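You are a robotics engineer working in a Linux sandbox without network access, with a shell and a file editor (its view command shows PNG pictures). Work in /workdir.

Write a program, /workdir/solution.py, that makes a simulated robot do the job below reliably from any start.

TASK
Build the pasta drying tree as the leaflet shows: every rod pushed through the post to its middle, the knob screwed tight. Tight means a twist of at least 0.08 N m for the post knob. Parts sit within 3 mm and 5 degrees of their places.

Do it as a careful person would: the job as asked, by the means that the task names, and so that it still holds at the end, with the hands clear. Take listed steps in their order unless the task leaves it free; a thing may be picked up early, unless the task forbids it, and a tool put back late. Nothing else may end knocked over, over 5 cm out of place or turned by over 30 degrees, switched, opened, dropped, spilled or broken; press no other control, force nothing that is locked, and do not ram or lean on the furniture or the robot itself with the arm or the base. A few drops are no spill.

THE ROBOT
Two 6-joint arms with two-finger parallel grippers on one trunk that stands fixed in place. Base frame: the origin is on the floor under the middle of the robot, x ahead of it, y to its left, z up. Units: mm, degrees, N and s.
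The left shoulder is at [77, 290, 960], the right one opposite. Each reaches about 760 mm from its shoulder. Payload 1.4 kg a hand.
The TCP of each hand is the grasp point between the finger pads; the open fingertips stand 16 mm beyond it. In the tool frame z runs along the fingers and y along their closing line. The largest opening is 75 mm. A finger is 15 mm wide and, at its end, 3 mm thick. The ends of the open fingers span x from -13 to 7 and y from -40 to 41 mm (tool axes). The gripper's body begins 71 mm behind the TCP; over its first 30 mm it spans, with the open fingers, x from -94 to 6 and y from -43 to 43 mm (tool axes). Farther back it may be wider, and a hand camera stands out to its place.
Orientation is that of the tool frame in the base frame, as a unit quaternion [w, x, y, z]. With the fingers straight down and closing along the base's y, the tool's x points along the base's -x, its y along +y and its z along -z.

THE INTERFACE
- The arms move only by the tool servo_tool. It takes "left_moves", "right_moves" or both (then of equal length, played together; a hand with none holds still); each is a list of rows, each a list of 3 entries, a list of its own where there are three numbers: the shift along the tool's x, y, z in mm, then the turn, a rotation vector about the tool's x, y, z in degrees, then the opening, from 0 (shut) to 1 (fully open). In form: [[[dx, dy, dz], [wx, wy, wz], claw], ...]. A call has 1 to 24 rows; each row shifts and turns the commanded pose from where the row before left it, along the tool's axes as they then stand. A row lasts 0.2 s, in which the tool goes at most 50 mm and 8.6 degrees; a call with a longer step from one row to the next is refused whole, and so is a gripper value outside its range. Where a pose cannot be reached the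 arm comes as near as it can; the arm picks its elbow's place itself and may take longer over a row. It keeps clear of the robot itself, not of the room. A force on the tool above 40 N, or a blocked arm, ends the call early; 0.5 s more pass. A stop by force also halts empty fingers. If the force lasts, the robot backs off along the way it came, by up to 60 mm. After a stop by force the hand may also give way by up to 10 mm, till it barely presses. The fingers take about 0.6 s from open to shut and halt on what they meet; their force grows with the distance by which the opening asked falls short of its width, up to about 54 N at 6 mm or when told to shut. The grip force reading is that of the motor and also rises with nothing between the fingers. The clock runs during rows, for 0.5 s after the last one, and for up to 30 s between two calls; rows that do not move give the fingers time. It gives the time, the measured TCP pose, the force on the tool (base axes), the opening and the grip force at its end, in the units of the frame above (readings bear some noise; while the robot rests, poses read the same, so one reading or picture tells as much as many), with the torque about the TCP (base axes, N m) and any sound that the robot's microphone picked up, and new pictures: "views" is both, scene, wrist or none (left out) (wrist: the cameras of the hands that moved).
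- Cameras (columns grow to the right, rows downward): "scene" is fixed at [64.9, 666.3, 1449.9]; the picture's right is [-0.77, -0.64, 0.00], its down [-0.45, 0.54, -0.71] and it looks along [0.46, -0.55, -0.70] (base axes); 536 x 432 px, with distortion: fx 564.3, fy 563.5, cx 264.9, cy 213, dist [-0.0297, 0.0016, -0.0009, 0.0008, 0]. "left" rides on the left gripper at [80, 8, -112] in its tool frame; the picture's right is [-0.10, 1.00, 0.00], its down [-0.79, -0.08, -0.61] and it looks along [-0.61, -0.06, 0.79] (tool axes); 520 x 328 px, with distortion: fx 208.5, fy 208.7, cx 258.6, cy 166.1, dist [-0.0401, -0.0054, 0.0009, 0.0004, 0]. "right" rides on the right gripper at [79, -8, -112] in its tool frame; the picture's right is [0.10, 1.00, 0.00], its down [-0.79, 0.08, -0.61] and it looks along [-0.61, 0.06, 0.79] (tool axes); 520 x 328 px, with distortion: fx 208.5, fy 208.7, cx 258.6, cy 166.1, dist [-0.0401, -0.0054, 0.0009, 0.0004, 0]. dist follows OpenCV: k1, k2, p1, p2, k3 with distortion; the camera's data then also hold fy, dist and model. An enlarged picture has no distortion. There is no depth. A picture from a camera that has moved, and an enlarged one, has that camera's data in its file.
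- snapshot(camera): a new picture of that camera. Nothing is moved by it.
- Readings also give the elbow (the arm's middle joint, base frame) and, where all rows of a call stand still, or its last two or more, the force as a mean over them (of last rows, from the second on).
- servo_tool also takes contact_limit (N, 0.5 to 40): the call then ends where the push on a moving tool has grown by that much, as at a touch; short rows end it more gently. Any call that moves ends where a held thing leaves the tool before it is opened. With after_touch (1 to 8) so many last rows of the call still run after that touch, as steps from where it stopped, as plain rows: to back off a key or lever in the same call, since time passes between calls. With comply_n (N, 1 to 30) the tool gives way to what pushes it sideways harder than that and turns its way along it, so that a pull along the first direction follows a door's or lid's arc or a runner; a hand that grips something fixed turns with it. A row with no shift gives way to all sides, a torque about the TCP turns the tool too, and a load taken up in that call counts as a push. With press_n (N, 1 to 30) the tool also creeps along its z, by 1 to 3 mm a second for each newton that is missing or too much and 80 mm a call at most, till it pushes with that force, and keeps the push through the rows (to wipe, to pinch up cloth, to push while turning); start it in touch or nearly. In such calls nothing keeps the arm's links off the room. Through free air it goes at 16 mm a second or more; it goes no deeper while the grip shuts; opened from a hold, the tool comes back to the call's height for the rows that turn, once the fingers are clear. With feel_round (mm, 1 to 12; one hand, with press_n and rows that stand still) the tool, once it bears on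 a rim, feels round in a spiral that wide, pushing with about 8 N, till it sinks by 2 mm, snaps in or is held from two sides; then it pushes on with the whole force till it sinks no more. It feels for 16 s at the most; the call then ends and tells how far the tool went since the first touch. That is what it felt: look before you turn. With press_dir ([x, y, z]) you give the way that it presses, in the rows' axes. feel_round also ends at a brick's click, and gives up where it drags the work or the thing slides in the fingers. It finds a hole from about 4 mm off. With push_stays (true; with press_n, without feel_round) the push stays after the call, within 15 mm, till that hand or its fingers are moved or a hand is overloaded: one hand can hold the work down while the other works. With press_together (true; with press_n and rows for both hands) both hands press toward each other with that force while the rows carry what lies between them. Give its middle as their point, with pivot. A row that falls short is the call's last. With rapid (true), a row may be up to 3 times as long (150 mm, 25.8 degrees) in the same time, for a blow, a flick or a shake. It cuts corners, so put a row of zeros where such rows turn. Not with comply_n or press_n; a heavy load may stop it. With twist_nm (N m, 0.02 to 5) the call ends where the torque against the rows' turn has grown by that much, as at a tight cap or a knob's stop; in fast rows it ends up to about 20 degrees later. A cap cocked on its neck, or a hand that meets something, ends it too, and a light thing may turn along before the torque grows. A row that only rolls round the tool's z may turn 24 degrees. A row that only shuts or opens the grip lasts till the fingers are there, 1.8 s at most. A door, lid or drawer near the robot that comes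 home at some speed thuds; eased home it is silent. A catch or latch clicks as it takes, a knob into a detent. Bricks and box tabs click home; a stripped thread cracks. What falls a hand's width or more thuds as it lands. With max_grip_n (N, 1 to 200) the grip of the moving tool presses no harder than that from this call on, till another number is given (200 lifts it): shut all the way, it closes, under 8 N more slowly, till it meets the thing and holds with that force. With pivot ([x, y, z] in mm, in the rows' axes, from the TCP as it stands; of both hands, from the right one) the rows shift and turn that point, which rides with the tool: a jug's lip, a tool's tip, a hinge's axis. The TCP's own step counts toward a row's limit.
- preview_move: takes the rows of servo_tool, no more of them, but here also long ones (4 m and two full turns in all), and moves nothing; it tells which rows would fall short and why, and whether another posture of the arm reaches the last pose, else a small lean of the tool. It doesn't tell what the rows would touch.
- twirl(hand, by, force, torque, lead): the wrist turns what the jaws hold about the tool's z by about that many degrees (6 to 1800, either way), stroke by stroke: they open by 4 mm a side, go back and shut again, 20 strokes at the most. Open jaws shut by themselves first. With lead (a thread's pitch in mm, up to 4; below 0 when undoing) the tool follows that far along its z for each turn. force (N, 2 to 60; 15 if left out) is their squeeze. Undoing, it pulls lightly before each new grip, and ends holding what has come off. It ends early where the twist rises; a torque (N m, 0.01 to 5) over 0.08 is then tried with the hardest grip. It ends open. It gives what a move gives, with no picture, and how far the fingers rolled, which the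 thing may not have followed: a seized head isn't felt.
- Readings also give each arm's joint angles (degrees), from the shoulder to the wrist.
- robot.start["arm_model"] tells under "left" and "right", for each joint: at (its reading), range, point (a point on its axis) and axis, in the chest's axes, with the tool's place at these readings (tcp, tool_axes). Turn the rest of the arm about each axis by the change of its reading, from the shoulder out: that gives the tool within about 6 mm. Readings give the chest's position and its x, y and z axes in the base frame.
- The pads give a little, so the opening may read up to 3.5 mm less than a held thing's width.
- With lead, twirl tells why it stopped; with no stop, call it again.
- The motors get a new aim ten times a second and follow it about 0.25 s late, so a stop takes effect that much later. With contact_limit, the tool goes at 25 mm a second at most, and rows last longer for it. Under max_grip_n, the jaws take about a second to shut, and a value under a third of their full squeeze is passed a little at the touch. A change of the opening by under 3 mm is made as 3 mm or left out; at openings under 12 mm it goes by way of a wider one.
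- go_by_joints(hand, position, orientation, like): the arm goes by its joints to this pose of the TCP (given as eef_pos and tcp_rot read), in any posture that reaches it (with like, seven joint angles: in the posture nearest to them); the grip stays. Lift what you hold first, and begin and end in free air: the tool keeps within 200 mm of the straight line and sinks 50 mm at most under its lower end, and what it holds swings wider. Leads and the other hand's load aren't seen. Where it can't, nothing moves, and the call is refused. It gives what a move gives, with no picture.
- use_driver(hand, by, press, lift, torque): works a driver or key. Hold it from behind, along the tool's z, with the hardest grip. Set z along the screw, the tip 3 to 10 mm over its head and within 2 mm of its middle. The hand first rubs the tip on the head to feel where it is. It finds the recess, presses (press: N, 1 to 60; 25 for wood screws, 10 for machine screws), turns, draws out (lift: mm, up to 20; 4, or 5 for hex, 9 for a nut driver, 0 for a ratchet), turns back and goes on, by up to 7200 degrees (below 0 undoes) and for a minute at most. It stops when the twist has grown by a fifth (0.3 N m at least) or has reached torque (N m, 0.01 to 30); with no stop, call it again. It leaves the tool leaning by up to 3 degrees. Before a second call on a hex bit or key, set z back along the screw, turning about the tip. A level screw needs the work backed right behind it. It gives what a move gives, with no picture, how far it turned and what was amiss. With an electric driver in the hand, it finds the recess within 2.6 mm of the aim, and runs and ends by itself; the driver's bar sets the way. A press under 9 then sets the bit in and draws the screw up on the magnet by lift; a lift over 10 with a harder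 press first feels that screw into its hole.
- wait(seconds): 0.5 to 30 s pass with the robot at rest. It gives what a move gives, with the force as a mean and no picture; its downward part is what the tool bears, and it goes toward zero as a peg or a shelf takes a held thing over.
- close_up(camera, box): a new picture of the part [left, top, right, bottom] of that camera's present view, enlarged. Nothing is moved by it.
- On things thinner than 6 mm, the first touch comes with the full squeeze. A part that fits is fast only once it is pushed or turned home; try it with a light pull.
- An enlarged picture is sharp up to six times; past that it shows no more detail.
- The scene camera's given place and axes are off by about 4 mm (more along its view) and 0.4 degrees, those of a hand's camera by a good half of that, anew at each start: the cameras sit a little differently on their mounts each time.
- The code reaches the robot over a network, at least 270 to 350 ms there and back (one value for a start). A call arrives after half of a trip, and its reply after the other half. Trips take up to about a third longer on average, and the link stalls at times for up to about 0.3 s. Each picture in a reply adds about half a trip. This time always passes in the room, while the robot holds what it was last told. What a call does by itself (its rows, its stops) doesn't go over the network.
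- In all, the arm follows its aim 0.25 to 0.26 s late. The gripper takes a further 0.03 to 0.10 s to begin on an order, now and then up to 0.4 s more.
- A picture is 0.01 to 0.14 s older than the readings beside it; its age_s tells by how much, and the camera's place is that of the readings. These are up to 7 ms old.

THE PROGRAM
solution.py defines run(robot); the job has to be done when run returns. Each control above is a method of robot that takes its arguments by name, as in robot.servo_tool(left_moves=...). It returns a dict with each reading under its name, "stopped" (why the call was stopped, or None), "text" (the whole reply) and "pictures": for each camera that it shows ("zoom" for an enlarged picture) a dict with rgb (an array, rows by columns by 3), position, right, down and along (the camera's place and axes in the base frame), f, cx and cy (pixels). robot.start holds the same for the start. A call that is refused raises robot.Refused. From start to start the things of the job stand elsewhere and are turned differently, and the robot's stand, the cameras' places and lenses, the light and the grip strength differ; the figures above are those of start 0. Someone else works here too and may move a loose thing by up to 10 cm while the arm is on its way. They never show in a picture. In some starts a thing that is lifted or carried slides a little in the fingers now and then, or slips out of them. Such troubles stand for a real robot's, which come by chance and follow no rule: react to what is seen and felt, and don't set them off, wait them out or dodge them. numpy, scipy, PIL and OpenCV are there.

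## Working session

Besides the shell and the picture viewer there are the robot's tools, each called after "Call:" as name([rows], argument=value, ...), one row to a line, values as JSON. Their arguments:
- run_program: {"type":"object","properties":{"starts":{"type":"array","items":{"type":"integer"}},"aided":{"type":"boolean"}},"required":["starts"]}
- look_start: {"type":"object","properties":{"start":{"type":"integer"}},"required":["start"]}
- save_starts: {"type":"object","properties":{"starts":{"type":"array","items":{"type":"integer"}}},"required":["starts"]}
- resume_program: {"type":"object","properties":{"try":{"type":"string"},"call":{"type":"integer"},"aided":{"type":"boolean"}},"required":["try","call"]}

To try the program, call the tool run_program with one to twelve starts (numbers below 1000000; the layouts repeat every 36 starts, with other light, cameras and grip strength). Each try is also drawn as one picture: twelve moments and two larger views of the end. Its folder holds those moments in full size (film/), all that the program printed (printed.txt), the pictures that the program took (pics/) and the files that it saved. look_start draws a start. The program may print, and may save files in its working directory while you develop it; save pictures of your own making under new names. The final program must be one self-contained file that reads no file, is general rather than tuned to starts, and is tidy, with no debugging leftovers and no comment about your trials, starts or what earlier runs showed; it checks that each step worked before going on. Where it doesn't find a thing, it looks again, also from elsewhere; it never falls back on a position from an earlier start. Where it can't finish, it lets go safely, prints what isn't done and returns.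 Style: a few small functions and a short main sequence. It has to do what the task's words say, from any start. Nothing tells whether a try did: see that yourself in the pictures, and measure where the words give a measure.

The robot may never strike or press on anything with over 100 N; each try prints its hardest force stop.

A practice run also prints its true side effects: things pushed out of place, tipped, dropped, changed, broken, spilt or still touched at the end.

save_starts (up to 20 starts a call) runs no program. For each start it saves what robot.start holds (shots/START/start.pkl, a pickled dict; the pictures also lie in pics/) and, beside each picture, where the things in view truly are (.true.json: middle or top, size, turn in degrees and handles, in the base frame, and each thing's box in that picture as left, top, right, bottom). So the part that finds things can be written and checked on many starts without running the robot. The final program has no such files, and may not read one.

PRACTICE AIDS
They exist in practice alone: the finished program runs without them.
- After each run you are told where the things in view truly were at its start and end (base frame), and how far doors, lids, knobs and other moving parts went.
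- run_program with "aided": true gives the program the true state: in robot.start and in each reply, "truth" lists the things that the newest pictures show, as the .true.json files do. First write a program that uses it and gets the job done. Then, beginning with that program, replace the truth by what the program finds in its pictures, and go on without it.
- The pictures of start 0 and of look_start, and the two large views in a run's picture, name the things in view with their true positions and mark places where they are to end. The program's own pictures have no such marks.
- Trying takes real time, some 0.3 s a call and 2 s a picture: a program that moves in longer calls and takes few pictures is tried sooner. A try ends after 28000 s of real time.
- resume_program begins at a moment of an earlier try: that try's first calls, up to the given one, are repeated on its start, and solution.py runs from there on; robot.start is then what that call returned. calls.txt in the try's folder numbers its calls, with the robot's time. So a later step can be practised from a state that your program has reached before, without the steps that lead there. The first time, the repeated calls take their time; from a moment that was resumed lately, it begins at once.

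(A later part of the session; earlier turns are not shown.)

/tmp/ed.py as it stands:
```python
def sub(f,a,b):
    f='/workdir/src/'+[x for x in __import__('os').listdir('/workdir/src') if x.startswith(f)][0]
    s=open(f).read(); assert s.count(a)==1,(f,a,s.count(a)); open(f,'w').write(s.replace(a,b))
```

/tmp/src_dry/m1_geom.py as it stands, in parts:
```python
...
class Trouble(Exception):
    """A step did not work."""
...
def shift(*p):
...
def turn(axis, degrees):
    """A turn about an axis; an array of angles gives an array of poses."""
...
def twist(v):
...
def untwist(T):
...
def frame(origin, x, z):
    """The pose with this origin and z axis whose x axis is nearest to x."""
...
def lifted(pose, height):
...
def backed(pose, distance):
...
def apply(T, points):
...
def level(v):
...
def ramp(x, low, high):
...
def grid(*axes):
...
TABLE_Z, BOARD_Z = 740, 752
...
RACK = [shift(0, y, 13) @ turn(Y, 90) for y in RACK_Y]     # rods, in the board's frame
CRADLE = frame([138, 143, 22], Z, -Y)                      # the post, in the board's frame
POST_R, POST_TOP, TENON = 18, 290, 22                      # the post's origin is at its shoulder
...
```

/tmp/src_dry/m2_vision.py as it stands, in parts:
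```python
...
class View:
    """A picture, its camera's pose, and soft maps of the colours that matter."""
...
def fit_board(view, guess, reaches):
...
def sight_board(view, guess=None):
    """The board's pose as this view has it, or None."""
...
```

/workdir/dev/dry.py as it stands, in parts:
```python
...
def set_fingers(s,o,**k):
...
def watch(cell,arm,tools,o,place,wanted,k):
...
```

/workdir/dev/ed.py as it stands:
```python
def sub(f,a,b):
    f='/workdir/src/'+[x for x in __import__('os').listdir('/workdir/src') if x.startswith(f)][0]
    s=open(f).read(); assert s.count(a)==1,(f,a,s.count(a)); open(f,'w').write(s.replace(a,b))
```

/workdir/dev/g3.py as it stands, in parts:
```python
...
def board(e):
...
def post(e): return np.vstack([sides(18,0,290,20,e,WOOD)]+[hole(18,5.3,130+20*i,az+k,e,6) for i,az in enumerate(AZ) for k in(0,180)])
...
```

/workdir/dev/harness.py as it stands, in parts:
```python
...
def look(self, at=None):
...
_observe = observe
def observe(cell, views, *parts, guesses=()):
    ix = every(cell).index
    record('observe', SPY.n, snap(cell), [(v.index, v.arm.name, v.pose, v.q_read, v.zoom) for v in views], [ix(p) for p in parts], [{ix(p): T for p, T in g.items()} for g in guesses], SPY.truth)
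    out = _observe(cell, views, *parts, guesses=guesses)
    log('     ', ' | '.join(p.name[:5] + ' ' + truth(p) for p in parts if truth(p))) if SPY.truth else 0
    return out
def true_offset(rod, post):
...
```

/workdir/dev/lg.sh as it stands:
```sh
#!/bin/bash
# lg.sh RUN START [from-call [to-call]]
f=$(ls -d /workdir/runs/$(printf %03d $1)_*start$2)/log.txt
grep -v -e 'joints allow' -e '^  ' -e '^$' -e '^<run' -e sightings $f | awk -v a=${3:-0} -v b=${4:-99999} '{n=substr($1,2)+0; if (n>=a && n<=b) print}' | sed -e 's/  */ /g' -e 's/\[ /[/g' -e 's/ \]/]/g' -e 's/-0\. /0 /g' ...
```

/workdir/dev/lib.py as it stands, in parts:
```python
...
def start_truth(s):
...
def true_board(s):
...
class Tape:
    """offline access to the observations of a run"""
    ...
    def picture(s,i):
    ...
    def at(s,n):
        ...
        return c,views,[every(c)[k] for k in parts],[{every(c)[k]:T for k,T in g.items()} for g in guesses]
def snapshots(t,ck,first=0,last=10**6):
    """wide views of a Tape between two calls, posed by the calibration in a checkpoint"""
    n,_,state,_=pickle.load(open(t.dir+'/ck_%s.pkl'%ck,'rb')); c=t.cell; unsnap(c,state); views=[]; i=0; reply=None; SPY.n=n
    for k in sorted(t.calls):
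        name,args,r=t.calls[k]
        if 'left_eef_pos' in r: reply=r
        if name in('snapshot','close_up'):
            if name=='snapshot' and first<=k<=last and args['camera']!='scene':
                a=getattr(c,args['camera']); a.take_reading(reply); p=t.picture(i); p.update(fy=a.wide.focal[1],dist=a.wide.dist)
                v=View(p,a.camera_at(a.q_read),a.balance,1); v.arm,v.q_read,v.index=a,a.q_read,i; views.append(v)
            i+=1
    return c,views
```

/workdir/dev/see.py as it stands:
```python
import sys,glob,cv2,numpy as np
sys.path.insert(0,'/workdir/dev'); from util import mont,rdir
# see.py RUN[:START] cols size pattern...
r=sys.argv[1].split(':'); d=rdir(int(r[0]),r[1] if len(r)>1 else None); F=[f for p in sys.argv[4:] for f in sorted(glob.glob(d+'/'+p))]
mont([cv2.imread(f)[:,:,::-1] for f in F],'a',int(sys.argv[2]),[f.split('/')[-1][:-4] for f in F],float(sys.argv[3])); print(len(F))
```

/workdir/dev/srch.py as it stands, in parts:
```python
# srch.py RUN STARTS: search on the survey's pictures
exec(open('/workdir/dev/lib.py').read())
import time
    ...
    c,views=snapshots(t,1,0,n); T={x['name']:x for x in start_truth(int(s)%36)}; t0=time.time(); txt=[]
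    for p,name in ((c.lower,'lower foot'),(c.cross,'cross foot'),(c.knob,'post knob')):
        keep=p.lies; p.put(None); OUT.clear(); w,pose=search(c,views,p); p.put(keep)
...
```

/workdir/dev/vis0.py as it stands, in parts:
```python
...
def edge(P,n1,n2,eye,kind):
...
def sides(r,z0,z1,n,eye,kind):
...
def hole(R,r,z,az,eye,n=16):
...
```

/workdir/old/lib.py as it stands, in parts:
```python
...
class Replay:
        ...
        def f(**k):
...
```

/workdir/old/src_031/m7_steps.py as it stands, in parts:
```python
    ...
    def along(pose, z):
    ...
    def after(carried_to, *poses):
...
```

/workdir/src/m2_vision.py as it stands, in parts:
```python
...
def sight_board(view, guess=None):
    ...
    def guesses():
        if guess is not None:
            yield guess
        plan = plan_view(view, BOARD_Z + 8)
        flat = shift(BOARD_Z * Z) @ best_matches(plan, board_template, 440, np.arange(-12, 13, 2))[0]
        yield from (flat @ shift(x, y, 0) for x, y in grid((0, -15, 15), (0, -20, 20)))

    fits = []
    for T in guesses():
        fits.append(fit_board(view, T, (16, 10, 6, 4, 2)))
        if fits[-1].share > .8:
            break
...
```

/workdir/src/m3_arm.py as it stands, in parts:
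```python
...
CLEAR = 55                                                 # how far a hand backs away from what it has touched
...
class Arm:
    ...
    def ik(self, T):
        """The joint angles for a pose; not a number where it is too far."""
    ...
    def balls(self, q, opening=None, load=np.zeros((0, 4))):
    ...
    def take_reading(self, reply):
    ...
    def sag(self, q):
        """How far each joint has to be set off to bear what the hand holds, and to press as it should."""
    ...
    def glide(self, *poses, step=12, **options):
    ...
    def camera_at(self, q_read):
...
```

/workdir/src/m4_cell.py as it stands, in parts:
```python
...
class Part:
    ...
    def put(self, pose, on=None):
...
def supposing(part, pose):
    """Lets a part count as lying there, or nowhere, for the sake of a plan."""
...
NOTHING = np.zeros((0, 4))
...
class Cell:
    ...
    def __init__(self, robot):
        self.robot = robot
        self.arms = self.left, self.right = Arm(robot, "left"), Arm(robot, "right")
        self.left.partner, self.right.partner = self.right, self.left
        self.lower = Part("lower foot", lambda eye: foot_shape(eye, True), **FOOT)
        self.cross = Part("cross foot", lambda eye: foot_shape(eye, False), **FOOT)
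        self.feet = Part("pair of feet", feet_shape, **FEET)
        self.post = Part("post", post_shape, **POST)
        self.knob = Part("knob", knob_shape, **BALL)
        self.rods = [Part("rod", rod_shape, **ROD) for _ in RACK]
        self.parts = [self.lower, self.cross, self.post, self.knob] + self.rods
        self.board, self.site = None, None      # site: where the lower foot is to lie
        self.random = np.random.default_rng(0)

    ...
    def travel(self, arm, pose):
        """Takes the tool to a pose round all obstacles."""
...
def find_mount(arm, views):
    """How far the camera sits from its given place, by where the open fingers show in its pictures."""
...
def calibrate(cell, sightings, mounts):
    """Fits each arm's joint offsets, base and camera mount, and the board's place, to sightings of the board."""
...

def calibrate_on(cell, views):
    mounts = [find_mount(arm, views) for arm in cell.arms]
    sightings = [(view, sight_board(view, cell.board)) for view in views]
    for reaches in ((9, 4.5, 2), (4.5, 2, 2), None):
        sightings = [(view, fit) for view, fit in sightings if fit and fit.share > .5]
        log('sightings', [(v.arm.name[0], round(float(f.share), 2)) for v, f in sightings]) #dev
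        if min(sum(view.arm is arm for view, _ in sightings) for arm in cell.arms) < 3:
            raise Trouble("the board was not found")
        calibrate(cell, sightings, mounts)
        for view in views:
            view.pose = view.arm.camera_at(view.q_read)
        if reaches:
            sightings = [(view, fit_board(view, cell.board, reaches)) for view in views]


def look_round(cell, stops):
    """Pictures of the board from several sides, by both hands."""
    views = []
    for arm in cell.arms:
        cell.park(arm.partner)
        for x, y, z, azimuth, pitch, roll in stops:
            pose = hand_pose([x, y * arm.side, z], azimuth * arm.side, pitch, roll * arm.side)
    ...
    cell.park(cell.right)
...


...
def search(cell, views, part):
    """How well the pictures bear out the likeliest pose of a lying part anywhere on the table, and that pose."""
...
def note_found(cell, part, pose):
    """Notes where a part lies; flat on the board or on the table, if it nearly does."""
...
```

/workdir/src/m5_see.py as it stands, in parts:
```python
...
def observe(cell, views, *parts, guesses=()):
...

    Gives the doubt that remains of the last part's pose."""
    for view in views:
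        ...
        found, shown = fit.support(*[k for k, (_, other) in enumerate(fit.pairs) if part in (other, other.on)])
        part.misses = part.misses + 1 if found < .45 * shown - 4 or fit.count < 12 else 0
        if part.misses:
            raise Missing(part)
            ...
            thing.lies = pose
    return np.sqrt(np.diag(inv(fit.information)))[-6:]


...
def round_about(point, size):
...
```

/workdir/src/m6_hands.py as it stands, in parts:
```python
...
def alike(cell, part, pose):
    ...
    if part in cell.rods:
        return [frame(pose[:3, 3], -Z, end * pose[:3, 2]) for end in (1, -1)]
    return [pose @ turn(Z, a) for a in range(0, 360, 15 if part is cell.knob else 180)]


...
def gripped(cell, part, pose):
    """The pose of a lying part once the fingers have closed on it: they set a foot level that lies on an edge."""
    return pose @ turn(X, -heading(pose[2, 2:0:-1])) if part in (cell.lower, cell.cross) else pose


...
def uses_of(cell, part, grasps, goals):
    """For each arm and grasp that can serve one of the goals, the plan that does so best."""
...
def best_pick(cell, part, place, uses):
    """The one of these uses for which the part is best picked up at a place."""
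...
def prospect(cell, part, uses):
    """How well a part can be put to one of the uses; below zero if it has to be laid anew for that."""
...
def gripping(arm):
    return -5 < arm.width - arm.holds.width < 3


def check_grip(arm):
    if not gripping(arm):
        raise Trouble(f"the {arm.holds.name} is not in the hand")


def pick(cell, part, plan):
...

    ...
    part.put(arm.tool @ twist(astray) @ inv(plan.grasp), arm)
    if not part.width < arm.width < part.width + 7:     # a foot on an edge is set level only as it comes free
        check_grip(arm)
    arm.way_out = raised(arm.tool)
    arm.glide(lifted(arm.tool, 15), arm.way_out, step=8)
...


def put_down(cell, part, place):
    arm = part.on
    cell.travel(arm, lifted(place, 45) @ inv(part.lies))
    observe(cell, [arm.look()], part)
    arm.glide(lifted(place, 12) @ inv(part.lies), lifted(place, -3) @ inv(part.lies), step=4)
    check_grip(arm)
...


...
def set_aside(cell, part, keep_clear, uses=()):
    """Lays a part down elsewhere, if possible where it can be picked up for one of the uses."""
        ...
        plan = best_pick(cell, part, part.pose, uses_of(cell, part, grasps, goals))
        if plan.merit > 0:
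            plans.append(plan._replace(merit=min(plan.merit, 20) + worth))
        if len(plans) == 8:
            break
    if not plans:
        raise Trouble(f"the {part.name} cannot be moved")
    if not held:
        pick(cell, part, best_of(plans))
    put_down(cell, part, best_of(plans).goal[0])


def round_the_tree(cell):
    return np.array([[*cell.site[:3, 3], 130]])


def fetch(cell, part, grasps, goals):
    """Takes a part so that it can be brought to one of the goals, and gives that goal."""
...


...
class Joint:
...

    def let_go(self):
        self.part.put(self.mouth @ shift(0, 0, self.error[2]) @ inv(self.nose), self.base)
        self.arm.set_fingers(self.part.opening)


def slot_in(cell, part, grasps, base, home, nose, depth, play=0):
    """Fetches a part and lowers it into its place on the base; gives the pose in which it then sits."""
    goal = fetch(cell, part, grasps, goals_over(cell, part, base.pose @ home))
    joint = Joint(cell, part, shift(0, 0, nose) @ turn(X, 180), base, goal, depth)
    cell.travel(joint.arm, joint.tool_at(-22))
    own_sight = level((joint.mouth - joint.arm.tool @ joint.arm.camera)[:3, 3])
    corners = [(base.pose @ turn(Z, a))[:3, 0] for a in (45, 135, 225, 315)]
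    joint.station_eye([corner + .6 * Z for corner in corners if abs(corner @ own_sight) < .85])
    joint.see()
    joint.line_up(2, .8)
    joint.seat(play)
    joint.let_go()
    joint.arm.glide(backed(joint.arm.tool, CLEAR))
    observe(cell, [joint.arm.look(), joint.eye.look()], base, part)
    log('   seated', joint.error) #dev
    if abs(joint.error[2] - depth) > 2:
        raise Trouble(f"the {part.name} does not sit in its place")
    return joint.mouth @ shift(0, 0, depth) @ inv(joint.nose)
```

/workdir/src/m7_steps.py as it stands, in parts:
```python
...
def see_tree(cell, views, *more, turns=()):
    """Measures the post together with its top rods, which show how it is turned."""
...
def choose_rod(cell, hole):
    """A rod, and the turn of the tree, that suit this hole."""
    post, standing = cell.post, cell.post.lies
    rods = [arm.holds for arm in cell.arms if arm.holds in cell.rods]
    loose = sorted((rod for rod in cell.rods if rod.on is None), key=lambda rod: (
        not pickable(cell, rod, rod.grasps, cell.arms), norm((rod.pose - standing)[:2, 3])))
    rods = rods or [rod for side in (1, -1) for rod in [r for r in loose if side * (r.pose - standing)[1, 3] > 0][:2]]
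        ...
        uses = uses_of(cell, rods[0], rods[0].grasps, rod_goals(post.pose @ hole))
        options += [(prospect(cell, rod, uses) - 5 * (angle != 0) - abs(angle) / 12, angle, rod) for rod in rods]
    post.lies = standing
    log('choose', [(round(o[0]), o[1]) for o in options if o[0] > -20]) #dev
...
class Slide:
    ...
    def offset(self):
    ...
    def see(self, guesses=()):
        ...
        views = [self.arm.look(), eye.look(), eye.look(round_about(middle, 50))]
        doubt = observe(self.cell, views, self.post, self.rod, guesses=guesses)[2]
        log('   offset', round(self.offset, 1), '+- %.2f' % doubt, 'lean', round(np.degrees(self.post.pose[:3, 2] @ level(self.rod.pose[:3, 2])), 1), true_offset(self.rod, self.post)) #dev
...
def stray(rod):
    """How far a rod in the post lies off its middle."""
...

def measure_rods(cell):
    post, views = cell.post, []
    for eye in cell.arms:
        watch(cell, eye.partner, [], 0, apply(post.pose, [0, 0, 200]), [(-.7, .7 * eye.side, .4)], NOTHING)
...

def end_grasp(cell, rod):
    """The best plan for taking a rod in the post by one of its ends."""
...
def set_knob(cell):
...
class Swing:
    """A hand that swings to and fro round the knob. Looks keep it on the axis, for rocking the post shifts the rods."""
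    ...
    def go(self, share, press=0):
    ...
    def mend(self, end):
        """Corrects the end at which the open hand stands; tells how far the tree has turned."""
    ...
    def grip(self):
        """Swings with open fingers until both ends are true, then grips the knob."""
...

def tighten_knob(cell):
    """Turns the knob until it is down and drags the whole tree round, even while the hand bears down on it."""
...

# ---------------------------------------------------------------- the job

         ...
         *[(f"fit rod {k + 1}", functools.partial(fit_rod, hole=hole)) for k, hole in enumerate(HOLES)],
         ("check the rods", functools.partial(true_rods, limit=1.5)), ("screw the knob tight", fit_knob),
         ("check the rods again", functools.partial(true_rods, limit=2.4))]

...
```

```bash
cd /workdir; cat > /tmp/e.py <<'E'
exec(open('dev/ed.py').read())
s=open('src/m4_cell.py').read()
a=s.index('def calibrate_on(cell, views):'); b=s.index('def look_round(')
s=s[:a]+'''def calibrate_on(cell, views):
    """Calibrates in rounds, for each makes the board easier to find; then poses the views by the board."""
    def sighted(view, reaches):
        fit = fit_board(view, cell.board, reaches) if reaches else None
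        return fit if fit and fit.share > .5 else sight_board(view, cell.board)

    mounts = [find_mount(arm, views) for arm in cell.arms]
    for needed, reaches in ((1, None), (2, (16, 9, 4.5, 2)), (3, (9, 4.5, 2)), (4, (4.5, 2, 2))):
        sightings = [(view, fit) for view in views if (fit := sighted(view, reaches))]
        log('sightings', [(v.arm.name[0], round(float(f.share), 2)) for v, f in sightings]) #dev
        if min(sum(view.arm is arm for view, _ in sightings) for arm in cell.arms) < needed:
            raise Trouble("the board was not found")
        seen = {view: inv(fit.poses[0]) @ view.pose for view, fit in sightings}
        calibrate(cell, sightings, mounts)
        for view in views:
            view.pose = view.arm.camera_at(view.q_read)
    for view, pose in seen.items():
        view.pose = cell.board @ pose


'''+s[b:]
open('src/m4_cell.py','w').write(s)
sub('m2','''        yield from (flat @ shift(x, y, 0) for x, y in grid((0, -15, 15), (0, -20, 20)))
''','''        yield from (flat @ shift(x, y, 0) for x, y in grid((0, -15, 15), (0, -20, 20)))
        if guess is not None and all(fit.share < .6 for fit in fits):
            wrist = view.pose @ shift(0, 0, -60)
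            for angles in grid((-3, 0, 3), (-3, 0, 3), (-3, 0, 3)):
                yield wrist @ twist(np.r_[0, 0, 0, angles]) @ inv(wrist) @ guess
''')
E
python /tmp/e.py; cat > dev/cal.py <<'E'
# cal.py EXTRA_DEG RUN:START...: the survey on recorded pictures, with further joint errors
exec(open('/workdir/dev/lib.py').read())
import time
OUT=[]
def log(*a): OUT.append(a)
extra=float(sys.argv[1])
for rs in sys.argv[2:]:
    run,s=map(int,rs.split(':')); t=Tape(run,s); c=t.cell; t0=time.time(); OUT.clear()
    B=true_board(s%36); c.board=shift(B[0,3]+4,B[1,3]-4,BOARD_Z); views=[];i=0; rng=np.random.default_rng(s)
    E={a:np.r_[0,0,0,rng.normal(0,extra,3)] for a in c.arms}
    for k in sorted(t.calls):
        name,args,r=t.calls[k]
        if 'left_eef_pos' in r: reply=r
        if name=='snapshot' and len(views)<16 and k<59:
            a=getattr(c,args['camera']); a.take_reading(reply); p=t.picture(i); p.update(fy=a.wide.focal[1],dist=a.wide.dist)
            q=a.q_read+E[a]; v=View(p,a.camera_at(q),a.balance,1); v.arm,v.q_read=a,q; views.append(v); i+=1
    try: calibrate_on(c,views)
    except Trouble as e: print(rs,e,[''.join(x[0] for x in o[1]) for o in OUT]); continue
    res=[np.sqrt(np.mean([np.square(untwist(inv(c.board)@v.pose@inv(a.camera_at(v.q_read))@c.board)).reshape(2,3).sum(1) for v in views if v.arm is a],0)) for a in c.arms]
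    txt=['/'.join('%d'%sum(x[0]==h for x in o[1]) for h in 'lr') for o in OUT]+['board',untwist(inv(B)@c.board)[[0,1,5]],'off',c.left.offset[3:],c.right.offset[3:],'res',*res]
    c.post.put(c.board @ CRADLE)
    for rod, place in zip(c.rods, RACK): rod.put(c.board @ place)
    T={x['name']:x for x in start_truth(s%36)}
    for p,name in ((c.lower,'lower foot'),(c.cross,'cross foot'),(c.knob,'post knob')):
        OUT.clear(); w,pose=search(c,views,p); note_found(c,p,pose)
        mid=apply(pose,[0,0,19*(p is c.knob)]); txt.append('%s%.0f%s'%(OUT[0][3][:2],norm(mid-T[name]['centre']),'!'*int(p.askew)))
    print(rs,*txt,'%.0fs'%(time.time()-t0),flush=True)
E
(python dev/cal.py 0 38:{0,2,5,6,8,9,10,11,12} > /tmp/m1.txt 2>&1 &) ; python dev/cal.py 0 38:{13,14,15} 35:{1,3,4,7,16,19} > /tmp/m2.txt 2>&1; sleep 15; cat /tmp/m1.txt /tmp/m2.txt | sed -e 's/  */ /g' -e 's/\[ /[/g' | cut -c1-200
```

```text
38:0 8/8 8/8 8/8 8/8 board [1.2 -0.1 0.3] off [0.2 0.5 -4.4] [-0.9 -2.7 -2.3] res [1.8 0.5] [2.9 0.6] [84 59]2 [84 49]1 [91 0]2 28s
38:2 7/8 7/8 7/8 7/8 board [2.7 -0.2 -0.3] off [0.1 -0.4 -3.1] [-0.6 1.1 2.8] res [2.2 0.5] [2.3 0.6] [83 57]2 [83 50]3 [90 0]2 30s
38:5 8/8 8/8 8/8 8/8 board [1.8 -1.2 0.1] off [3.9 0.4 -3.6] [1.2 -4.2 1.9] res [3.4 0.7] [1.8 0.6] [75 59]3 [85 52]2 [82 0]3 34s
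38:6 8/8 8/8 8/8 8/8 board [1.7 0.8 -0.4] off [-2.5 -0.4 -2.5] [-0.6 1.3 -2.3] res [1.9 0.9] [2.1 0.4] [79 57]2 [79 50]4 [89 0]1 26s
38:8 8/8 8/8 8/8 8/8 board [2. -0.2 -0.1] off [-1.6 1.5 1.8] [-3. 0.4 1.9] res [2.9 0.7] [2.6 0.5] [84 59]2 [84 45]3 [90 0]2 32s
38:9 8/8 8/8 8/8 8/8 board [1.5 -0.6 -0.2] off [-0.3 -1.5 -1.1] [-2.9 -0.8 1.8] res [1.9 0.5] [2.1 0.5] [73 56]2 [82 46]3 [87 5]2 28s
38:10 8/8 8/8 8/8 8/8 board [2.8 1.2 -0.3] off [-3.7 -0.3 -2. ] [-0.7 -0.4 -2.4] res [3.5 0.7] [1.8 0.4] [78 59]3 [86 52]4 [81 0]3 21s
38:11 7/8 7/8 7/8 7/8 board [1.8 0.3 -0.3] off [-1.3 -1.6 1.1] [-0.1 1.1 -2.9] res [2.3 0.6] [2.5 0.6] [80 51]2 [74 43]2 [88 0]1 31s
38:12 8/8 8/8 8/8 8/8 board [0.6 -1.1 0.2] off [3.1 1.6 -1.5] [-1.2 0.4 0.5] res [1.3 0.4] [2.5 0.5] [75 56]2 [82 50]2 [89 17]2 25s
38:13 8/8 8/8 8/8 8/8 board [0.7 -0.6 0. ] off [2. 1.4 1.6] [-0.5 1.7 -3.4] res [2. 0.5] [2.6 0.6] [78 58]1 [85 48]2 [90 9]1 33s
38:14 8/8 8/8 8/8 8/8 board [1.9 1. -0.4] off [-1.6 -1.2 -2.7] [0.5 1.5 -2.7] res [2.2 0.5] [1.7 0.4] [73 62]2 [87 50]2 [92 0]1 22s
38:15 8/8 8/8 8/8 8/8 board [2.4 0.7 0. ] off [-1.9 -0.3 -1.1] [-0.5 -0.8 -1.6] res [3.1 0.5] [2.4 0.7] [84 33]3 [63 63]4! [90 10]2 32s
35:1 8/8 8/8 8/8 8/8 board [1.3 1.1 -0.2] off [-1.6 -0.7 -2.5] [1.7 0.1 -0.3] res [1.8 0.5] [3. 0.7] [80 60]2 [82 55]2 [86 0]2 21s
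35:3 8/7 9/7 9/7 9/7 board [-0.2 2.4 0.5] off [-3.7 4.1 -3.5] [3. 0.8 2.7] res [2.9 0.4] [2.2 0.6] [81 55]1 [80 46]3 [89 0]2 37s
35:4 8/8 8/8 8/8 8/8 board [2.1 0.3 -0.3] off [-1.4 -1.5 3. ] [-0.6 1.7 -3.1] res [2.7 0.6] [2.4 0.6] [82 61]1 [86 50]3 [72 0]2 26s
35:7 8/8 8/8 8/8 8/8 board [0.8 1. 0.1] off [-1.2 0.5 0.7] [1.7 0.1 0.9] res [1.7 0.5] [1.8 0.4] [74 61]1 [89 53]1 [90 0]1 24s
35:16 8/8 8/8 8/8 8/8 board [2. 2.4 -0. ] off [-1.7 -0. -0.7] [2.7 -0.5 1.3] res [2.2 0.6] [2.5 0.5] [77 60]2 [84 51]2 [66 0]3 25s
35:19 7/8 7/8 7/8 7/8 board [1.9 1.1 -0.2] off [-0.6 1. -3.7] [0.7 1.3 -2.1] res [1.9 0.5] [2.2 0.5] [81 55]2 [81 43]2 [70 0]2 31s
```

```bash
cd /workdir; (python dev/cal.py 3 38:{0,2,5,6,8,9} > /tmp/m1.txt 2>&1 &) ; python dev/cal.py 3 38:{13,14,15} 35:{1,3,4} > /tmp/m2.txt 2>&1; sleep 25; cat /tmp/m1.txt /tmp/m2.txt | sed -e 's/  */ /g' -e 's/\[ /[/g' | cut -c1-200
```

```text
38:0 8/8 8/8 8/8 8/8 board [-0.6 1.3 0.3] off [-0.2 1. -6.3] [-1.2 -1.1 -3.3] res [1.8 0.5] [2.9 0.6] [84 59]0 [84 49]2 [91 9]1 27s
38:2 7/3 7/8 7/8 7/8 board [17.3 -2.5 1.6] off [-0.7 1.2 -1.8] [6.9 -4.3 -0.7] res [2.3 0.5] [2.5 0.6] [82 57]17 [83 51]13 [90 0]20 37s
38:5 3/7 8/8 8/8 8/8 board [3.8 -12.6 -0.6] off [6.3 4.4 -2.9] [-0.1 -7.6 1.6] res [3.4 0.7] [1.8 0.6] [75 59]14 [85 52]14 [81 0]11 42s
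38:6 3/8 8/8 8/8 8/8 board [-3.2 9.1 0.5] off [-5.6 -5.9 5.1] [-0.2 -1.8 -6.5] res [2.1 0.7] [2.2 0.4] [79 57]9 [82 49]8 [89 0]10 34s
38:8 6/4 8/8 8/8 8/8 board [13.2 -17.5 -1. ] off [3.7 5.4 5.8] [-2.1 7.3 2.4] res [3. 0.7] [14.3 0.6] [54 54]24 [50 49]25 [52 52]23 79s
38:9 8/8 8/8 8/8 8/8 board [2.8 -5. -1.3] off [2.1 -2.3 3.7] [-5. -4.2 3.1] res [1.9 0.5] [2.2 0.5] [73 56]6 [82 44]8 [87 4]3 31s
38:13 2/8 8/8 8/8 8/8 board [-9.4 -16.4 1.3] off [-3.6 10.7 -1.2] [-0.6 -2.3 -4.5] res [2. 0.5] [2.7 0.6] [78 58]21 [84 48]22 [90 9]17 46s
38:14 8/1 8/8 8/8 8/8 board [12.9 5.7 1.9] off [-3.9 1.8 2. ] [9.5 2.6 -6.5] res [2.2 0.5] [1.7 0.4] [73 61]12 [87 53]6 [92 0]17 45s
38:15 8/8 8/8 8/8 8/8 board [13.8 -7.5 -0.6] off [2.4 2.5 -2.3] [1. -2.3 -4. ] res [3. 0.5] [2.4 0.7] [84 33]15 [64 50]20! [90 11]14 32s
35:1 8/6 8/8 8/8 8/8 board [7.4 1.9 1. ] off [-2.7 -3.1 -3.5] [5.7 -2.6 -1.7] res [1.8 0.5] [3. 0.7] [80 60]6 [82 55]4 [86 0]11 29s
35:3 1/6 9/7 9/7 9/7 board [-11.8 -1.8 2.1] off [-9.9 11.8 -4.6] [5. 2.1 3.4] res [3.1 0.4] [2.2 0.6] [81 55]12 [81 46]19 [89 0]7 57s
35:4 8/5 8/8 8/8 8/8 board [1.3 1.9 -1.2] off [0.6 -1. -1.9] [-2.6 6.7 -2.9] res [2.8 0.6] [2.4 0.6] [82 61]0 [86 50]4 [71 4]6 32s
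```

```bash
cd /workdir; cat > /tmp/e.py <<'E'
exec(open('dev/ed.py').read())
# ---- acceptance
sub('m5','''    Gives the doubt that remains of the last part's pose."""''','''    Gives the doubt that remains of each part's pose."""''')
sub('m5','''        part.misses = part.misses + 1 if found < .45 * shown - 4 or fit.count < 12 else 0
''','''        part.misses = part.misses + 1 if found < needed(cell, part, shown, start, fit.state) or fit.count < 12 else 0
''')
sub('m5','''    return np.sqrt(np.diag(inv(fit.information)))[-6:]
''','''    return np.sqrt(np.diag(inv(fit.information))).reshape(-1, 6)[-len(parts):]
''')
sub('m5','''def observe(cell, views''','''def needed(cell, part, shown, before, after):
    """How many edge points have to bear out a part; for a loose one the more, the farther it seems to have gone."""
    if part.on or cell.feet.on is part:
        return .45 * shown - 4
    jump = sum(norm((after[thing] - before[thing])[:3, 3]) for thing in before if thing is part or thing in cell.arms)
    return shown * (.52 + .2 * ramp(jump, 10, 20))


def observe(cell, views''')
sub('m7',"doubt = observe(self.cell, views, self.post, self.rod, guesses=guesses)[2]","doubt = observe(self.cell, views, self.post, self.rod, guesses=guesses)[-1, 2]")
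# ---- aslant
sub('m6','''    """The pose of a lying part once the fingers have closed on it: they set a foot level that lies on an edge."""''',
'''    """The pose for which a lying part is gripped: a foot that leans on an edge is taken as if it lay level."""''')
sub('m6','''    return -5 < arm.width - arm.holds.width < 3
''','''    return -5 < arm.width - arm.holds.width < 7


def aslant(part):
    """Whether a part is held by its corners, which is good enough only to lay it down."""
    return isinstance(part.on, Arm) and part.on.width > part.width + 2.5


def see_held(cell, arm):
    check_grip(arm)
    if not aslant(arm.holds):
        observe(cell, [arm.look()], arm.holds)
''')
sub('m6','''    if not part.width < arm.width < part.width + 7:     # a foot on an edge is set level only as it comes free
        check_grip(arm)
''','''    check_grip(arm)
''')
sub('m6','''    check_grip(arm)
    observe(cell, [arm.look()], part)


def put_down''','''    see_held(cell, arm)


def put_down''')
sub('m6','''    cell.travel(arm, lifted(place, 45) @ inv(part.lies))
    observe(cell, [arm.look()], part)
''','''    cell.travel(arm, lifted(place, 45) @ inv(part.lies))
    see_held(cell, arm)
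''')
sub('m6','''        if plan.merit > 0:
            if not isinstance(part.on, Arm):
                pick(cell, part, plan)
            return plan.goal
        if part is not cell.knob and not part.on:
            with supposing(cell.knob, None):
                plan = best_pick(cell, part, part.pose, uses_of(cell, part, grasps, goals))
        if plan.merit > 0:
            hand = plan.arm.balls(plan.arm.ik(plan.pose @ plan.grasp))
            set_aside(cell, cell.knob, np.vstack([round_the_tree(cell), hand]))
        else:
            with supposing(part, part.pose):
                uses = uses_of(cell, part, grasps, goals)
            set_aside(cell, part, round_the_tree(cell) if part is cell.knob else NOTHING, uses)
    raise Trouble(f"the {part.name} cannot be brought to its place")
''','''        if plan.merit > 0 and not isinstance(part.on, Arm):
            pick(cell, part, plan)
        if plan.merit > 0 and not aslant(part):
            return plan.goal
        make_way(cell, part, grasps, goals)
    raise Trouble(f"the {part.name} cannot be brought to its place")
''')
sub('m6','''def fetch(cell, part, grasps, goals):''','''def make_way(cell, part, grasps, goals):
    """Moves the knob if that is what keeps a part from its goals, else lays the part itself anew."""
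    if part is not cell.knob and not part.on:
        with supposing(cell.knob, None):
            plan = best_pick(cell, part, part.pose, uses_of(cell, part, grasps, goals))
        if plan.merit > 0:
            hand = plan.arm.balls(plan.arm.ik(plan.pose @ plan.grasp))
            return set_aside(cell, cell.knob, np.vstack([round_the_tree(cell), hand]))
    with supposing(part, part.pose):
        uses = uses_of(cell, part, grasps, goals)
    set_aside(cell, part, round_the_tree(cell) if part is cell.knob else NOTHING, uses)


def fetch(cell, part, grasps, goals):''')
# ---- rods: lean away, near ones first
sub('m6','''        return [frame(pose[:3, 3], -Z, end * pose[:3, 2]) for end in (1, -1)]''',
'''        return [frame(pose[:3, 3], -Z, end * pose[:3, 2]) @ turn(Z, a) for a, end in grid((0, 22, -22), (1, -1))]''')
sub('m7','''        options += [(prospect(cell, rod, uses) - 5 * (angle != 0) - abs(angle) / 12, angle, rod) for rod in rods]
''','''        options += [(prospect(cell, rod, uses) + urgency(rod) - 5 * (angle != 0) - abs(angle) / 12, angle, rod)
                    for rod in rods]
''')
sub('m7','''    """A rod, and the turn of the tree, that suit this hole."""
''','''    """A rod, and the turn of the tree, that suit this hole."""
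    def urgency(rod):       # the growing tree will overhang the rods near it
        return 10 * ramp(-norm((rod.pose - standing)[:2, 3]), -260, -170)

''')
# ---- measuring
s=open('src/m7_steps.py').read()
a=s.index('def measure_rods(cell):'); b=s.index('def end_grasp(')
s=s[:a]+'''def sight_rods(cell, azimuth):
    """Measures the whole tree from two sides; gives how far each rod is off its middle, and the worst doubt."""
    post, views = cell.post, []
    for eye in cell.arms:
        way = turn(Z, azimuth * eye.side)[:3, 0] + .4 * Z
        watch(cell, eye.partner, [], 0, apply(post.pose, [0, 0, 200]), [way], NOTHING)
        views += [eye.look()] + [eye.look(round_about(apply(post.pose, [0, 0, z]), 45)) for z in (160, 240)]
    doubts = observe(cell, views, post, *cell.rods)[1:, 2]
    for rod in itertools.compress(cell.rods, doubts > .35):
        observe(cell, views, post, rod, guesses=[{rod: backed(rod.lies, d)} for d in (-24, -16, -8, 8, 16, 24)])
    for rod, doubt in zip(cell.rods, doubts): log('   rod at', round(rod.lies[2, 3]), 'stray', round(stray(rod), 1), '+- %.2f' % doubt, true_offset(rod, post)) #dev
    return np.array([stray(rod) for rod in cell.rods]), doubts.max()


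def crept_rods(cell, limit):
    """The rods that are more than so far off their middles; a finding has to be borne out from other sides."""
    rounds = []
    for azimuth in (135, 112, 158):
        strays, doubt = sight_rods(cell, azimuth)
        rounds.append(strays)
        if doubt < .35 and np.abs(strays).max() < limit and len(rounds) == 1:
            break
        if len(rounds) == 2 and np.ptp(rounds, axis=0).max() < 1:
            break
    for rod, measured in zip(cell.rods, np.median(rounds, 0)):
        rod.lies = backed(rod.lies, stray(rod) - measured)
    return [rod for rod in cell.rods if abs(stray(rod)) > limit]


'''+s[b:]
open('src/m7_steps.py','w').write(s)
sub('m7','''        measure_rods(cell)
        crept = [rod for rod in cell.rods if abs(stray(rod)) > limit]
''','''        crept = crept_rods(cell, limit)
''')
# ---- knob in two stages
s=open('src/m7_steps.py').read()
a=s.index('def tighten_knob(cell):'); b=s.index('# ---------------------------------------------------------------- the job')
s=s[:a].rstrip('\n')+'''

    def let_go(self):
        """Opens the fingers at the end of a stroke; tells how far the tree was taken along."""
        self.arm.set_fingers(self.knob.width + 13)
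        return self.mend(1)

    def leave(self):
        self.arm.set_fingers(self.knob.opening)
        self.arm.glide(backed(self.arm.tool, CLEAR))


def knob_gap(cell):
    return cell.knob.lies[2, 3] - POST_TOP


def run_knob_down(cell):
    """Screws the knob on until it is all but down."""
    if cell.knob.on is not cell.post:
        set_knob(cell)
    swing = Swing(cell)
    for _ in range(int(360 * (knob_gap(cell) + 1) / -swing.sweep)):
        swing.grip()
        swing.go(1)
        if swing.let_go() < -7 or knob_gap(cell) < 1.7:
            return swing.leave()
    raise Trouble("the knob does not go down")


def tighten_knob(cell):
    """Turns the knob until it drags the whole tree round, even while the hand bears down on it."""
    swing, press = Swing(cell), 0
    for _ in range(int(360 * (knob_gap(cell) + 1.5) / -swing.sweep)):
        swing.grip()
        for share in np.linspace(0, 1, swing.sweep // -15 + 1)[1:]:
            swing.go(share, press)
            if see_tree(cell, [swing.arm.look()], turns=(-8, -16)) < -7:
                log('   dragged', press) #dev
                if press and knob_gap(cell) < 2.5:
                    return swing.leave()
                press = 5
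        swing.let_go()
    raise Trouble("the knob does not get tight")


'''+s[b:]
s=s.replace('''         ("check the rods", functools.partial(true_rods, limit=1.5)), ("screw the knob tight", fit_knob),
         ("check the rods again", functools.partial(true_rods, limit=2.4))]''','''         ("centre the rods", functools.partial(true_rods, limit=1.9)), ("screw the knob on", run_knob_down),
         ("centre the rods again", functools.partial(true_rods, limit=1.7)), ("tighten the knob", tighten_knob),
         ("check the rods", functools.partial(true_rods, limit=2.3))]''')
open('src/m7_steps.py','w').write(s)
E
python /tmp/e.py; bash dev/lg.sh 38 9 135 260 | grep -e joint -e readings -e TROUBLE -e fetch | cut -c1-120 | head -60
```

```text
[138] fetch post left 12.2 [6.3 4.3 70.3 124.9 38.2 -92.4]
[158] joint [2 -0.5 -18.8 0.3 1.2 1.2] [0.6 -1 -2.6]
[159] by readings [1.2 -0.3 -2.7 -0.2 0.2 0]
[160] by readings [-1.6 -2.8 -1 0 -0.2 -0.2]
[161] by readings [0.5 -0.9 -4.9 0.2 0.3 0.1]
[162] by readings [-2.6 -0.4 -4.2 0.2 -0.4 -0.1]
[163] by readings [-3.3 0.1 -4.1 0.3 -0.6 0]
[164] by readings [-3.4 0.5 -8.6 -0.1 -1 0.2]
[165] by readings [0.3 0.6 -7.4 -0.1 -0.2 0.1]
[166] by readings [-5.2 -2.5 -9.1 0.1 -1.7 -0.1]
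[167] by readings [-5 -1.7 -8.9 0.1 -0.9 -0.1]
[168] by readings [-3 -1.2 -8.8 0 -0.7 -0.1]
[169] by readings [1.6 0.7 -0.3 0.1 0.7 0.2]
[170] by readings [-4.5 -0.6 -8.3 0.1 -1.7 0.1]
[171] by readings [-1.7 -0.9 -8.4 0 -0.5 0]
[172] by readings [-4.6 0 -8.1 -0.1 -1.4 -0.5]
[173] by readings [6.1 -0.3 3.9 0 1.8 0.3]
[174] by readings [-1.4 -0.8 -8.3 0.3 -0.6 0.2]
[174] TROUBLE the post cannot be lined up stand_post:1600 slot_in:1537 line_up:1500
[177] fetch post left 21.4 [7.7 4.4 70.2 124.6 38.2 -92.7]
[184] joint [-6.3 -2 -19.1 0.4 0.2 -0.2] [0.6 0.6 -1.1]
[185] by readings [-3.8 1.5 -8.1 0.2 -1 -0.8]
[186] by readings [-2.1 -0.4 -8.4 0 -0.8 -0.2]
[187] by readings [-5.6 0.2 -8.4 -0.1 -1.3 0]
[188] by readings [-2.1 -0.2 -8.4 -0.1 -0.5 0]
[189] by readings [-4.2 -0.6 -8.3 0 -1.1 -0.1]
[190] by readings [1.7 1.9 -3.3 0.1 0.3 0.1]
[191] by readings [-1.2 1.1 -4.4 -0.2 -0.3 -0.2]
[192] by readings [4.2 -1.2 4.7 0.6 1.2 0.3]
[193] by readings [-5.8 -0.3 -13.4 0.1 -1.6 -0.2]
[194] by readings [-6.2 0.4 -13.1 0.1 -1.7 -0.1]
[195] by readings [-4.6 -0.5 -13.1 0.1 -1.3 0.1]
[196] by readings [-6.6 0 -12.4 -0.5 -2 -0.4]
[197] by readings [-6.3 0.7 -12.5 -0.3 -1.7 -0.7]
[198] by readings [8 -1.1 4.8 0.5 2.2 0.4]
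[199] by readings [10 0.3 5.2 0.1 2.6 0.5]
[200] by readings [10.1 -0.3 5 -0.2 2.5 0.4]
[200] TROUBLE the post cannot be lined up stand_post:1600 slot_in:1537 line_up:1500
[203] fetch post left 19.3 [8.3 4.8 70.6 124.1 38.7 -92.9]
[210] joint [-6.3 1.8 -6 1 0.5 0.5] [0.5 -1.5 -2]
[211] by readings [-0.6 -0.6 -1.2 0.2 0.4 0]
[212] by readings [0.6 -0.7 1 -0.2 0.2 -0.1]
[213] by readings [0.9 0.2 -1 0 0.3 0.1]
[216] joint [1 0.9 -1.9 0 0.5 0] [-0.7 -0.9 -0.6]
[217] by readings [0.3 0.2 -1.2 0 0.1 0.1]
[220] joint [0.4 0.2 -1.4 -0.1 0.2 0.5] [-0.1 0 -1.5]
[224] joint [-1.6 0 1 -0.2 -1.1 -0.1] [-1.5 0.1 2.7]
[229] joint [-0.1 -0.4 11.8 0.2 1.5 -0.5] [-0.3 1.5 -0.7]
[233] joint [0 -0.3 19.4 0.2 -0.7 -0.4] [1.4 -1.5 -2.7]
[237] joint [0.1 -0.1 21.5 0.1 -0.3 -0.2] [-0.2 -1.3 -1.8]
[242] fetch rod right 22.8 [-7 0 80 127.3 0 127.3]
```

```bash
cd /workdir; cat > /tmp/a.py <<'E'
exec(open('/workdir/dev/lib.py').read())
np.set_printoptions(precision=2)
t=Tape(38,9); c,views,_,_=t.at(158); a=c.left
print('q',a.q_read,'sag',a.sag(a.q)); aim=a.aim.copy()
def qof(T): return a.ik(a.base@inv(a.base_as_read)@T)
for n in range(159,175):
    name,args,r=t.calls[n]; Q=[]
    for row in args['left_moves']: aim=aim@twist(np.r_[row[0],row[1]]); Q.append(qof(aim))
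    Q=np.array(Q); before=a.q_read; a.take_reading(r)
    print(n,len(Q),'read',a.q_read[1:4],'cmd-read',(Q[-1]-a.q_read),'run-up',(Q[2]-Q[-1]).round(1),'turn back from read',(Q[2]-before).round(1)[1:4], 'F',r['left_wrist_force'])
E
python /tmp/a.py | sed -e 's/  */ /g' -e 's/\[ /[/g'
```

```text
q [54.15 17.98 138.72 -44.94 128.84 14.7 ] sag [0. -0.63 -0.51 -2.26 0.45 0.01]
159 10 read [22.34 139.56 -50.88] cmd-read [-0.17 0.05 -0.5 -2.27 0.14 -0.19] run-up [1.8 -2.7 -2.3 3.1 2. 2.1] turn back from read [1.7 -2. -5.1] F [-0.4, -1.1, -0.3]
160 10 read [23.16 139.14 -51.42] cmd-read [-0.61 -0.27 -0.04 -2.36 -0.38 -0.56] run-up [1.8 -4.5 -2.3 4.1 2. 2.1] turn back from read [-4. -2.8 1.2] F [-0.5, 0.0, -1.3]
161 10 read [21.74 139.31 -49.84] cmd-read [-0.29 0.29 -0.17 -3.15 0.18 -0.53] run-up [1.8 -4.5 -2.3 4.1 2. 2.1] turn back from read [-5.7 -2.3 2.6] F [0.2, -1.1, -1.6]
162 10 read [22.53 139.24 -51.27] cmd-read [-0.28 0.14 0.07 -2.69 0.06 -0.64] run-up [1.8 -4.5 -2.3 4.1 2. 2.1] turn back from read [-3.6 -2.3 0. ] F [-0.3, 0.0, -0.4]
163 10 read [22.68 139.24 -51.6 ] cmd-read [-0.21 0.02 0.26 -2.5 0.19 -0.71] run-up [1.8 -4.5 -2.3 4.1 2. 2.1] turn back from read [-4.4 -2.1 1.3] F [-0.6, 0.1, -0.2]
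164 10 read [21.89 139.6 -51.82] cmd-read [-0.13 0.21 -0.09 -1.54 0.37 -0.28] run-up [1.8 -4.5 -2.3 4.1 2. 2.1] turn back from read [-5.1 -2. 2.4] F [0.2, -0.9, 0.3]
165 10 read [21.44 139.7 -50.6 ] cmd-read [-0.11 0.65 -0.17 -2.21 0.36 -0.37] run-up [1.8 -4.5 -2.3 4.1 2. 2.1] turn back from read [-4.3 -2.4 3.1] F [-0.6, -1.0, 0.3]
166 10 read [22.25 139.58 -52.59] cmd-read [-0.55 0.7 -0.03 -0.85 -0.16 -0.57] run-up [1.8 -4.5 -2.3 4.1 2. 2.1] turn back from read [-3. -2.5 1.3] F [-1.4, 0.2, 1.6]
167 10 read [22. 138.87 -50.83] cmd-read [-0.5 0.47 0.5 -1.29 -0.09 -0.53] run-up [1.8 -4.5 -2.3 4.1 2. 2.1] turn back from read [-4.3 -2.5 4.6] F [-0.7, -1.4, 1.4]
168 10 read [21.79 139.29 -51. ] cmd-read [-0.63 0.77 0.29 -1.05 -0.28 -0.48] run-up [1.8 -4.5 -2.3 4.1 2. 2.1] turn back from read [-4. -1.6 2.9] F [-0.3, -0.8, 2.7]
169 10 read [22.56 139.39 -50.45] cmd-read [-0.31 0.06 0.33 -1.22 0.27 -0.55] run-up [1.8 -4.5 -2.3 4.1 2. 2.1] turn back from read [-3.7 -1.9 3.5] F [-0.5, -1.4, 0.2]
170 10 read [22.3 139.96 -53.19] cmd-read [-0.5 0.79 -0.04 0.63 0.01 -0.43] run-up [1.8 -4.5 -2.3 4.1 2. 2.1] turn back from read [-4. -1.8 2. ] F [-1.7, -0.2, 2.3]
171 10 read [21.61 139.41 -50.73] cmd-read [-0.68 0.88 0.25 -0.41 -0.25 -0.46] run-up [1.8 -4.5 -2.3 4.1 2. 2.1] turn back from read [-4.3 -2.6 6.2] F [-0.6, -1.3, 1.9]
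172 10 read [22.47 139.32 -52.29] cmd-read [-0.75 0.75 0.41 0.59 -0.81 -0.5 ] run-up [1.8 -4.5 -2.3 4.1 2. 2.1] turn back from read [-2.9 -2. 3.2] F [-2.6, -0.4, 3.2]
173 10 read [22.64 139.54 -49.54] cmd-read [-0.62 0.13 0.15 -0.81 0.01 -0.58] run-up [1.8 -4.5 -2.3 4.1 2. 2.1] turn back from read [-4.2 -2. 6.1] F [-0.4, -1.5, 0.3]
174 10 read [21.42 139.64 -50.77] cmd-read [-0.63 1.11 0.1 -0.06 -0.08 -0.67] run-up [1.8 -4.5 -2.3 4.1 2. 2.1] turn back from read [-4.6 -2.1 2.8] F [-1.6, 0.1, 2.9]
```

```bash
cd /workdir; bash dev/lg.sh 38 9 141 220 | grep -e " obs " -e true | cut -c1-230; python dev/see.py 38:9 1 1.0 'o0158*' 'o0184*' 'o0210*'
```

```text
[144] obs left [-0.8 0.3 0.2 0 0 0.1] post [-0.5 0.8 0 0 0 -0.1] 127/137 [85]
[144] post true [568 -12 774] y-139 t90 err [1 -2 0]
[146] obs left [-0.2 -0.1 -0.1 0 0 0] post [0.7 2.3 0 0 0 0.2] 103/108 [70]
[146] post true [568 -12 774] y-139 t90 err [2 0 0]
[150] obs left [0 0 0 0 0 0] post [-0.1 -0.7 -0.8 0.1 -0.3 0] 76/84 [51]
[150] post true [566 -10 816] y160 t90 err [2 0 2]
[158] obs left [2 -1 0.6 0.5 0.5 0.3] right [0 -0.9 -0.6 -0.5 0.1 -0.2] pair [-0.4 1.6 0 0 0 0.6] post [0 0 -0.2 -0.1 0.4 0.1] 17/27 70/85 306/370 120/131 [227]
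[158] pair true [401 4 764] y-138 t0 err [2 -2 0] | post true [402 3 957] y-50 t1 err [2 -2 0]
[184] obs left [1.6 -0.2 2 0.4 0.2 -0.2] right [1.5 -2.2 -2.1 -0.3 0 -0.2] pair [-3.4 3.1 0 0 0 -1.6] post [0.2 0 0.8 0.3 0.3 0.3] 13/19 50/80 293/363 59/131 [166]
[184] pair true [396 8 764] y-139 t0 err [3 -3 0] | post true [399 1 948] y-50 t0 err [4 -2 9]
[210] obs left [3.7 -1.2 3.6 0.3 -0.7 -0.6] right [-2.3 -1.9 -1.3 0.2 0.4 0.1] pair [-4.7 3.4 0 0 0 -1.9] post [11.5 0.3 4.3 2 1.7 0.7] 14/22 64/80 197/250 113/140 [140, 102, 104, 88, 119, 115, 141, 104, 135, 119, 115, 111, 137, 9
[210] pair true [389 13 764] y-140 t0 err [5 -4 0] | post true [396 8 944] y-51 t1 err [7 -3 0]
[216] obs left [-1 0.7 0.1 0 0.1 0.1] right [0 0 0 0 0 0] pair [-0.2 0.5 0 0 0 -0.1] post [0 0.1 -0.2 0 0.1 0] 10/31 61/79 169/207 108/142 [160, 156, 160, 156, 112, 153, 159, 154, 153, 155, 158, 157, 157, 65, 89, 154]
[216] pair true [389 13 764] y-140 t0 err [5 -4 0] | post true [388 11 939] y-51 t1 err [7 -2 1]
[220] obs left [0.4 -0.1 -0.5 0 -0.2 0] right [0 0 0 0 0 0] pair [-0.1 0 0 0 0 -0.1] post [-0.5 0 0.4 0.5 0.3 0.2] 9/31 64/82 174/205 113/141 [164, 165, 162, 164, 164, 162, 161, 63, 67, 170, 172, 93, 71, 88, 168, 63]
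[220] pair true [389 13 764] y-140 t0 err [5 -4 0] | post true [387 11 939] y-51 t0 err [7 -2 0]
3
```

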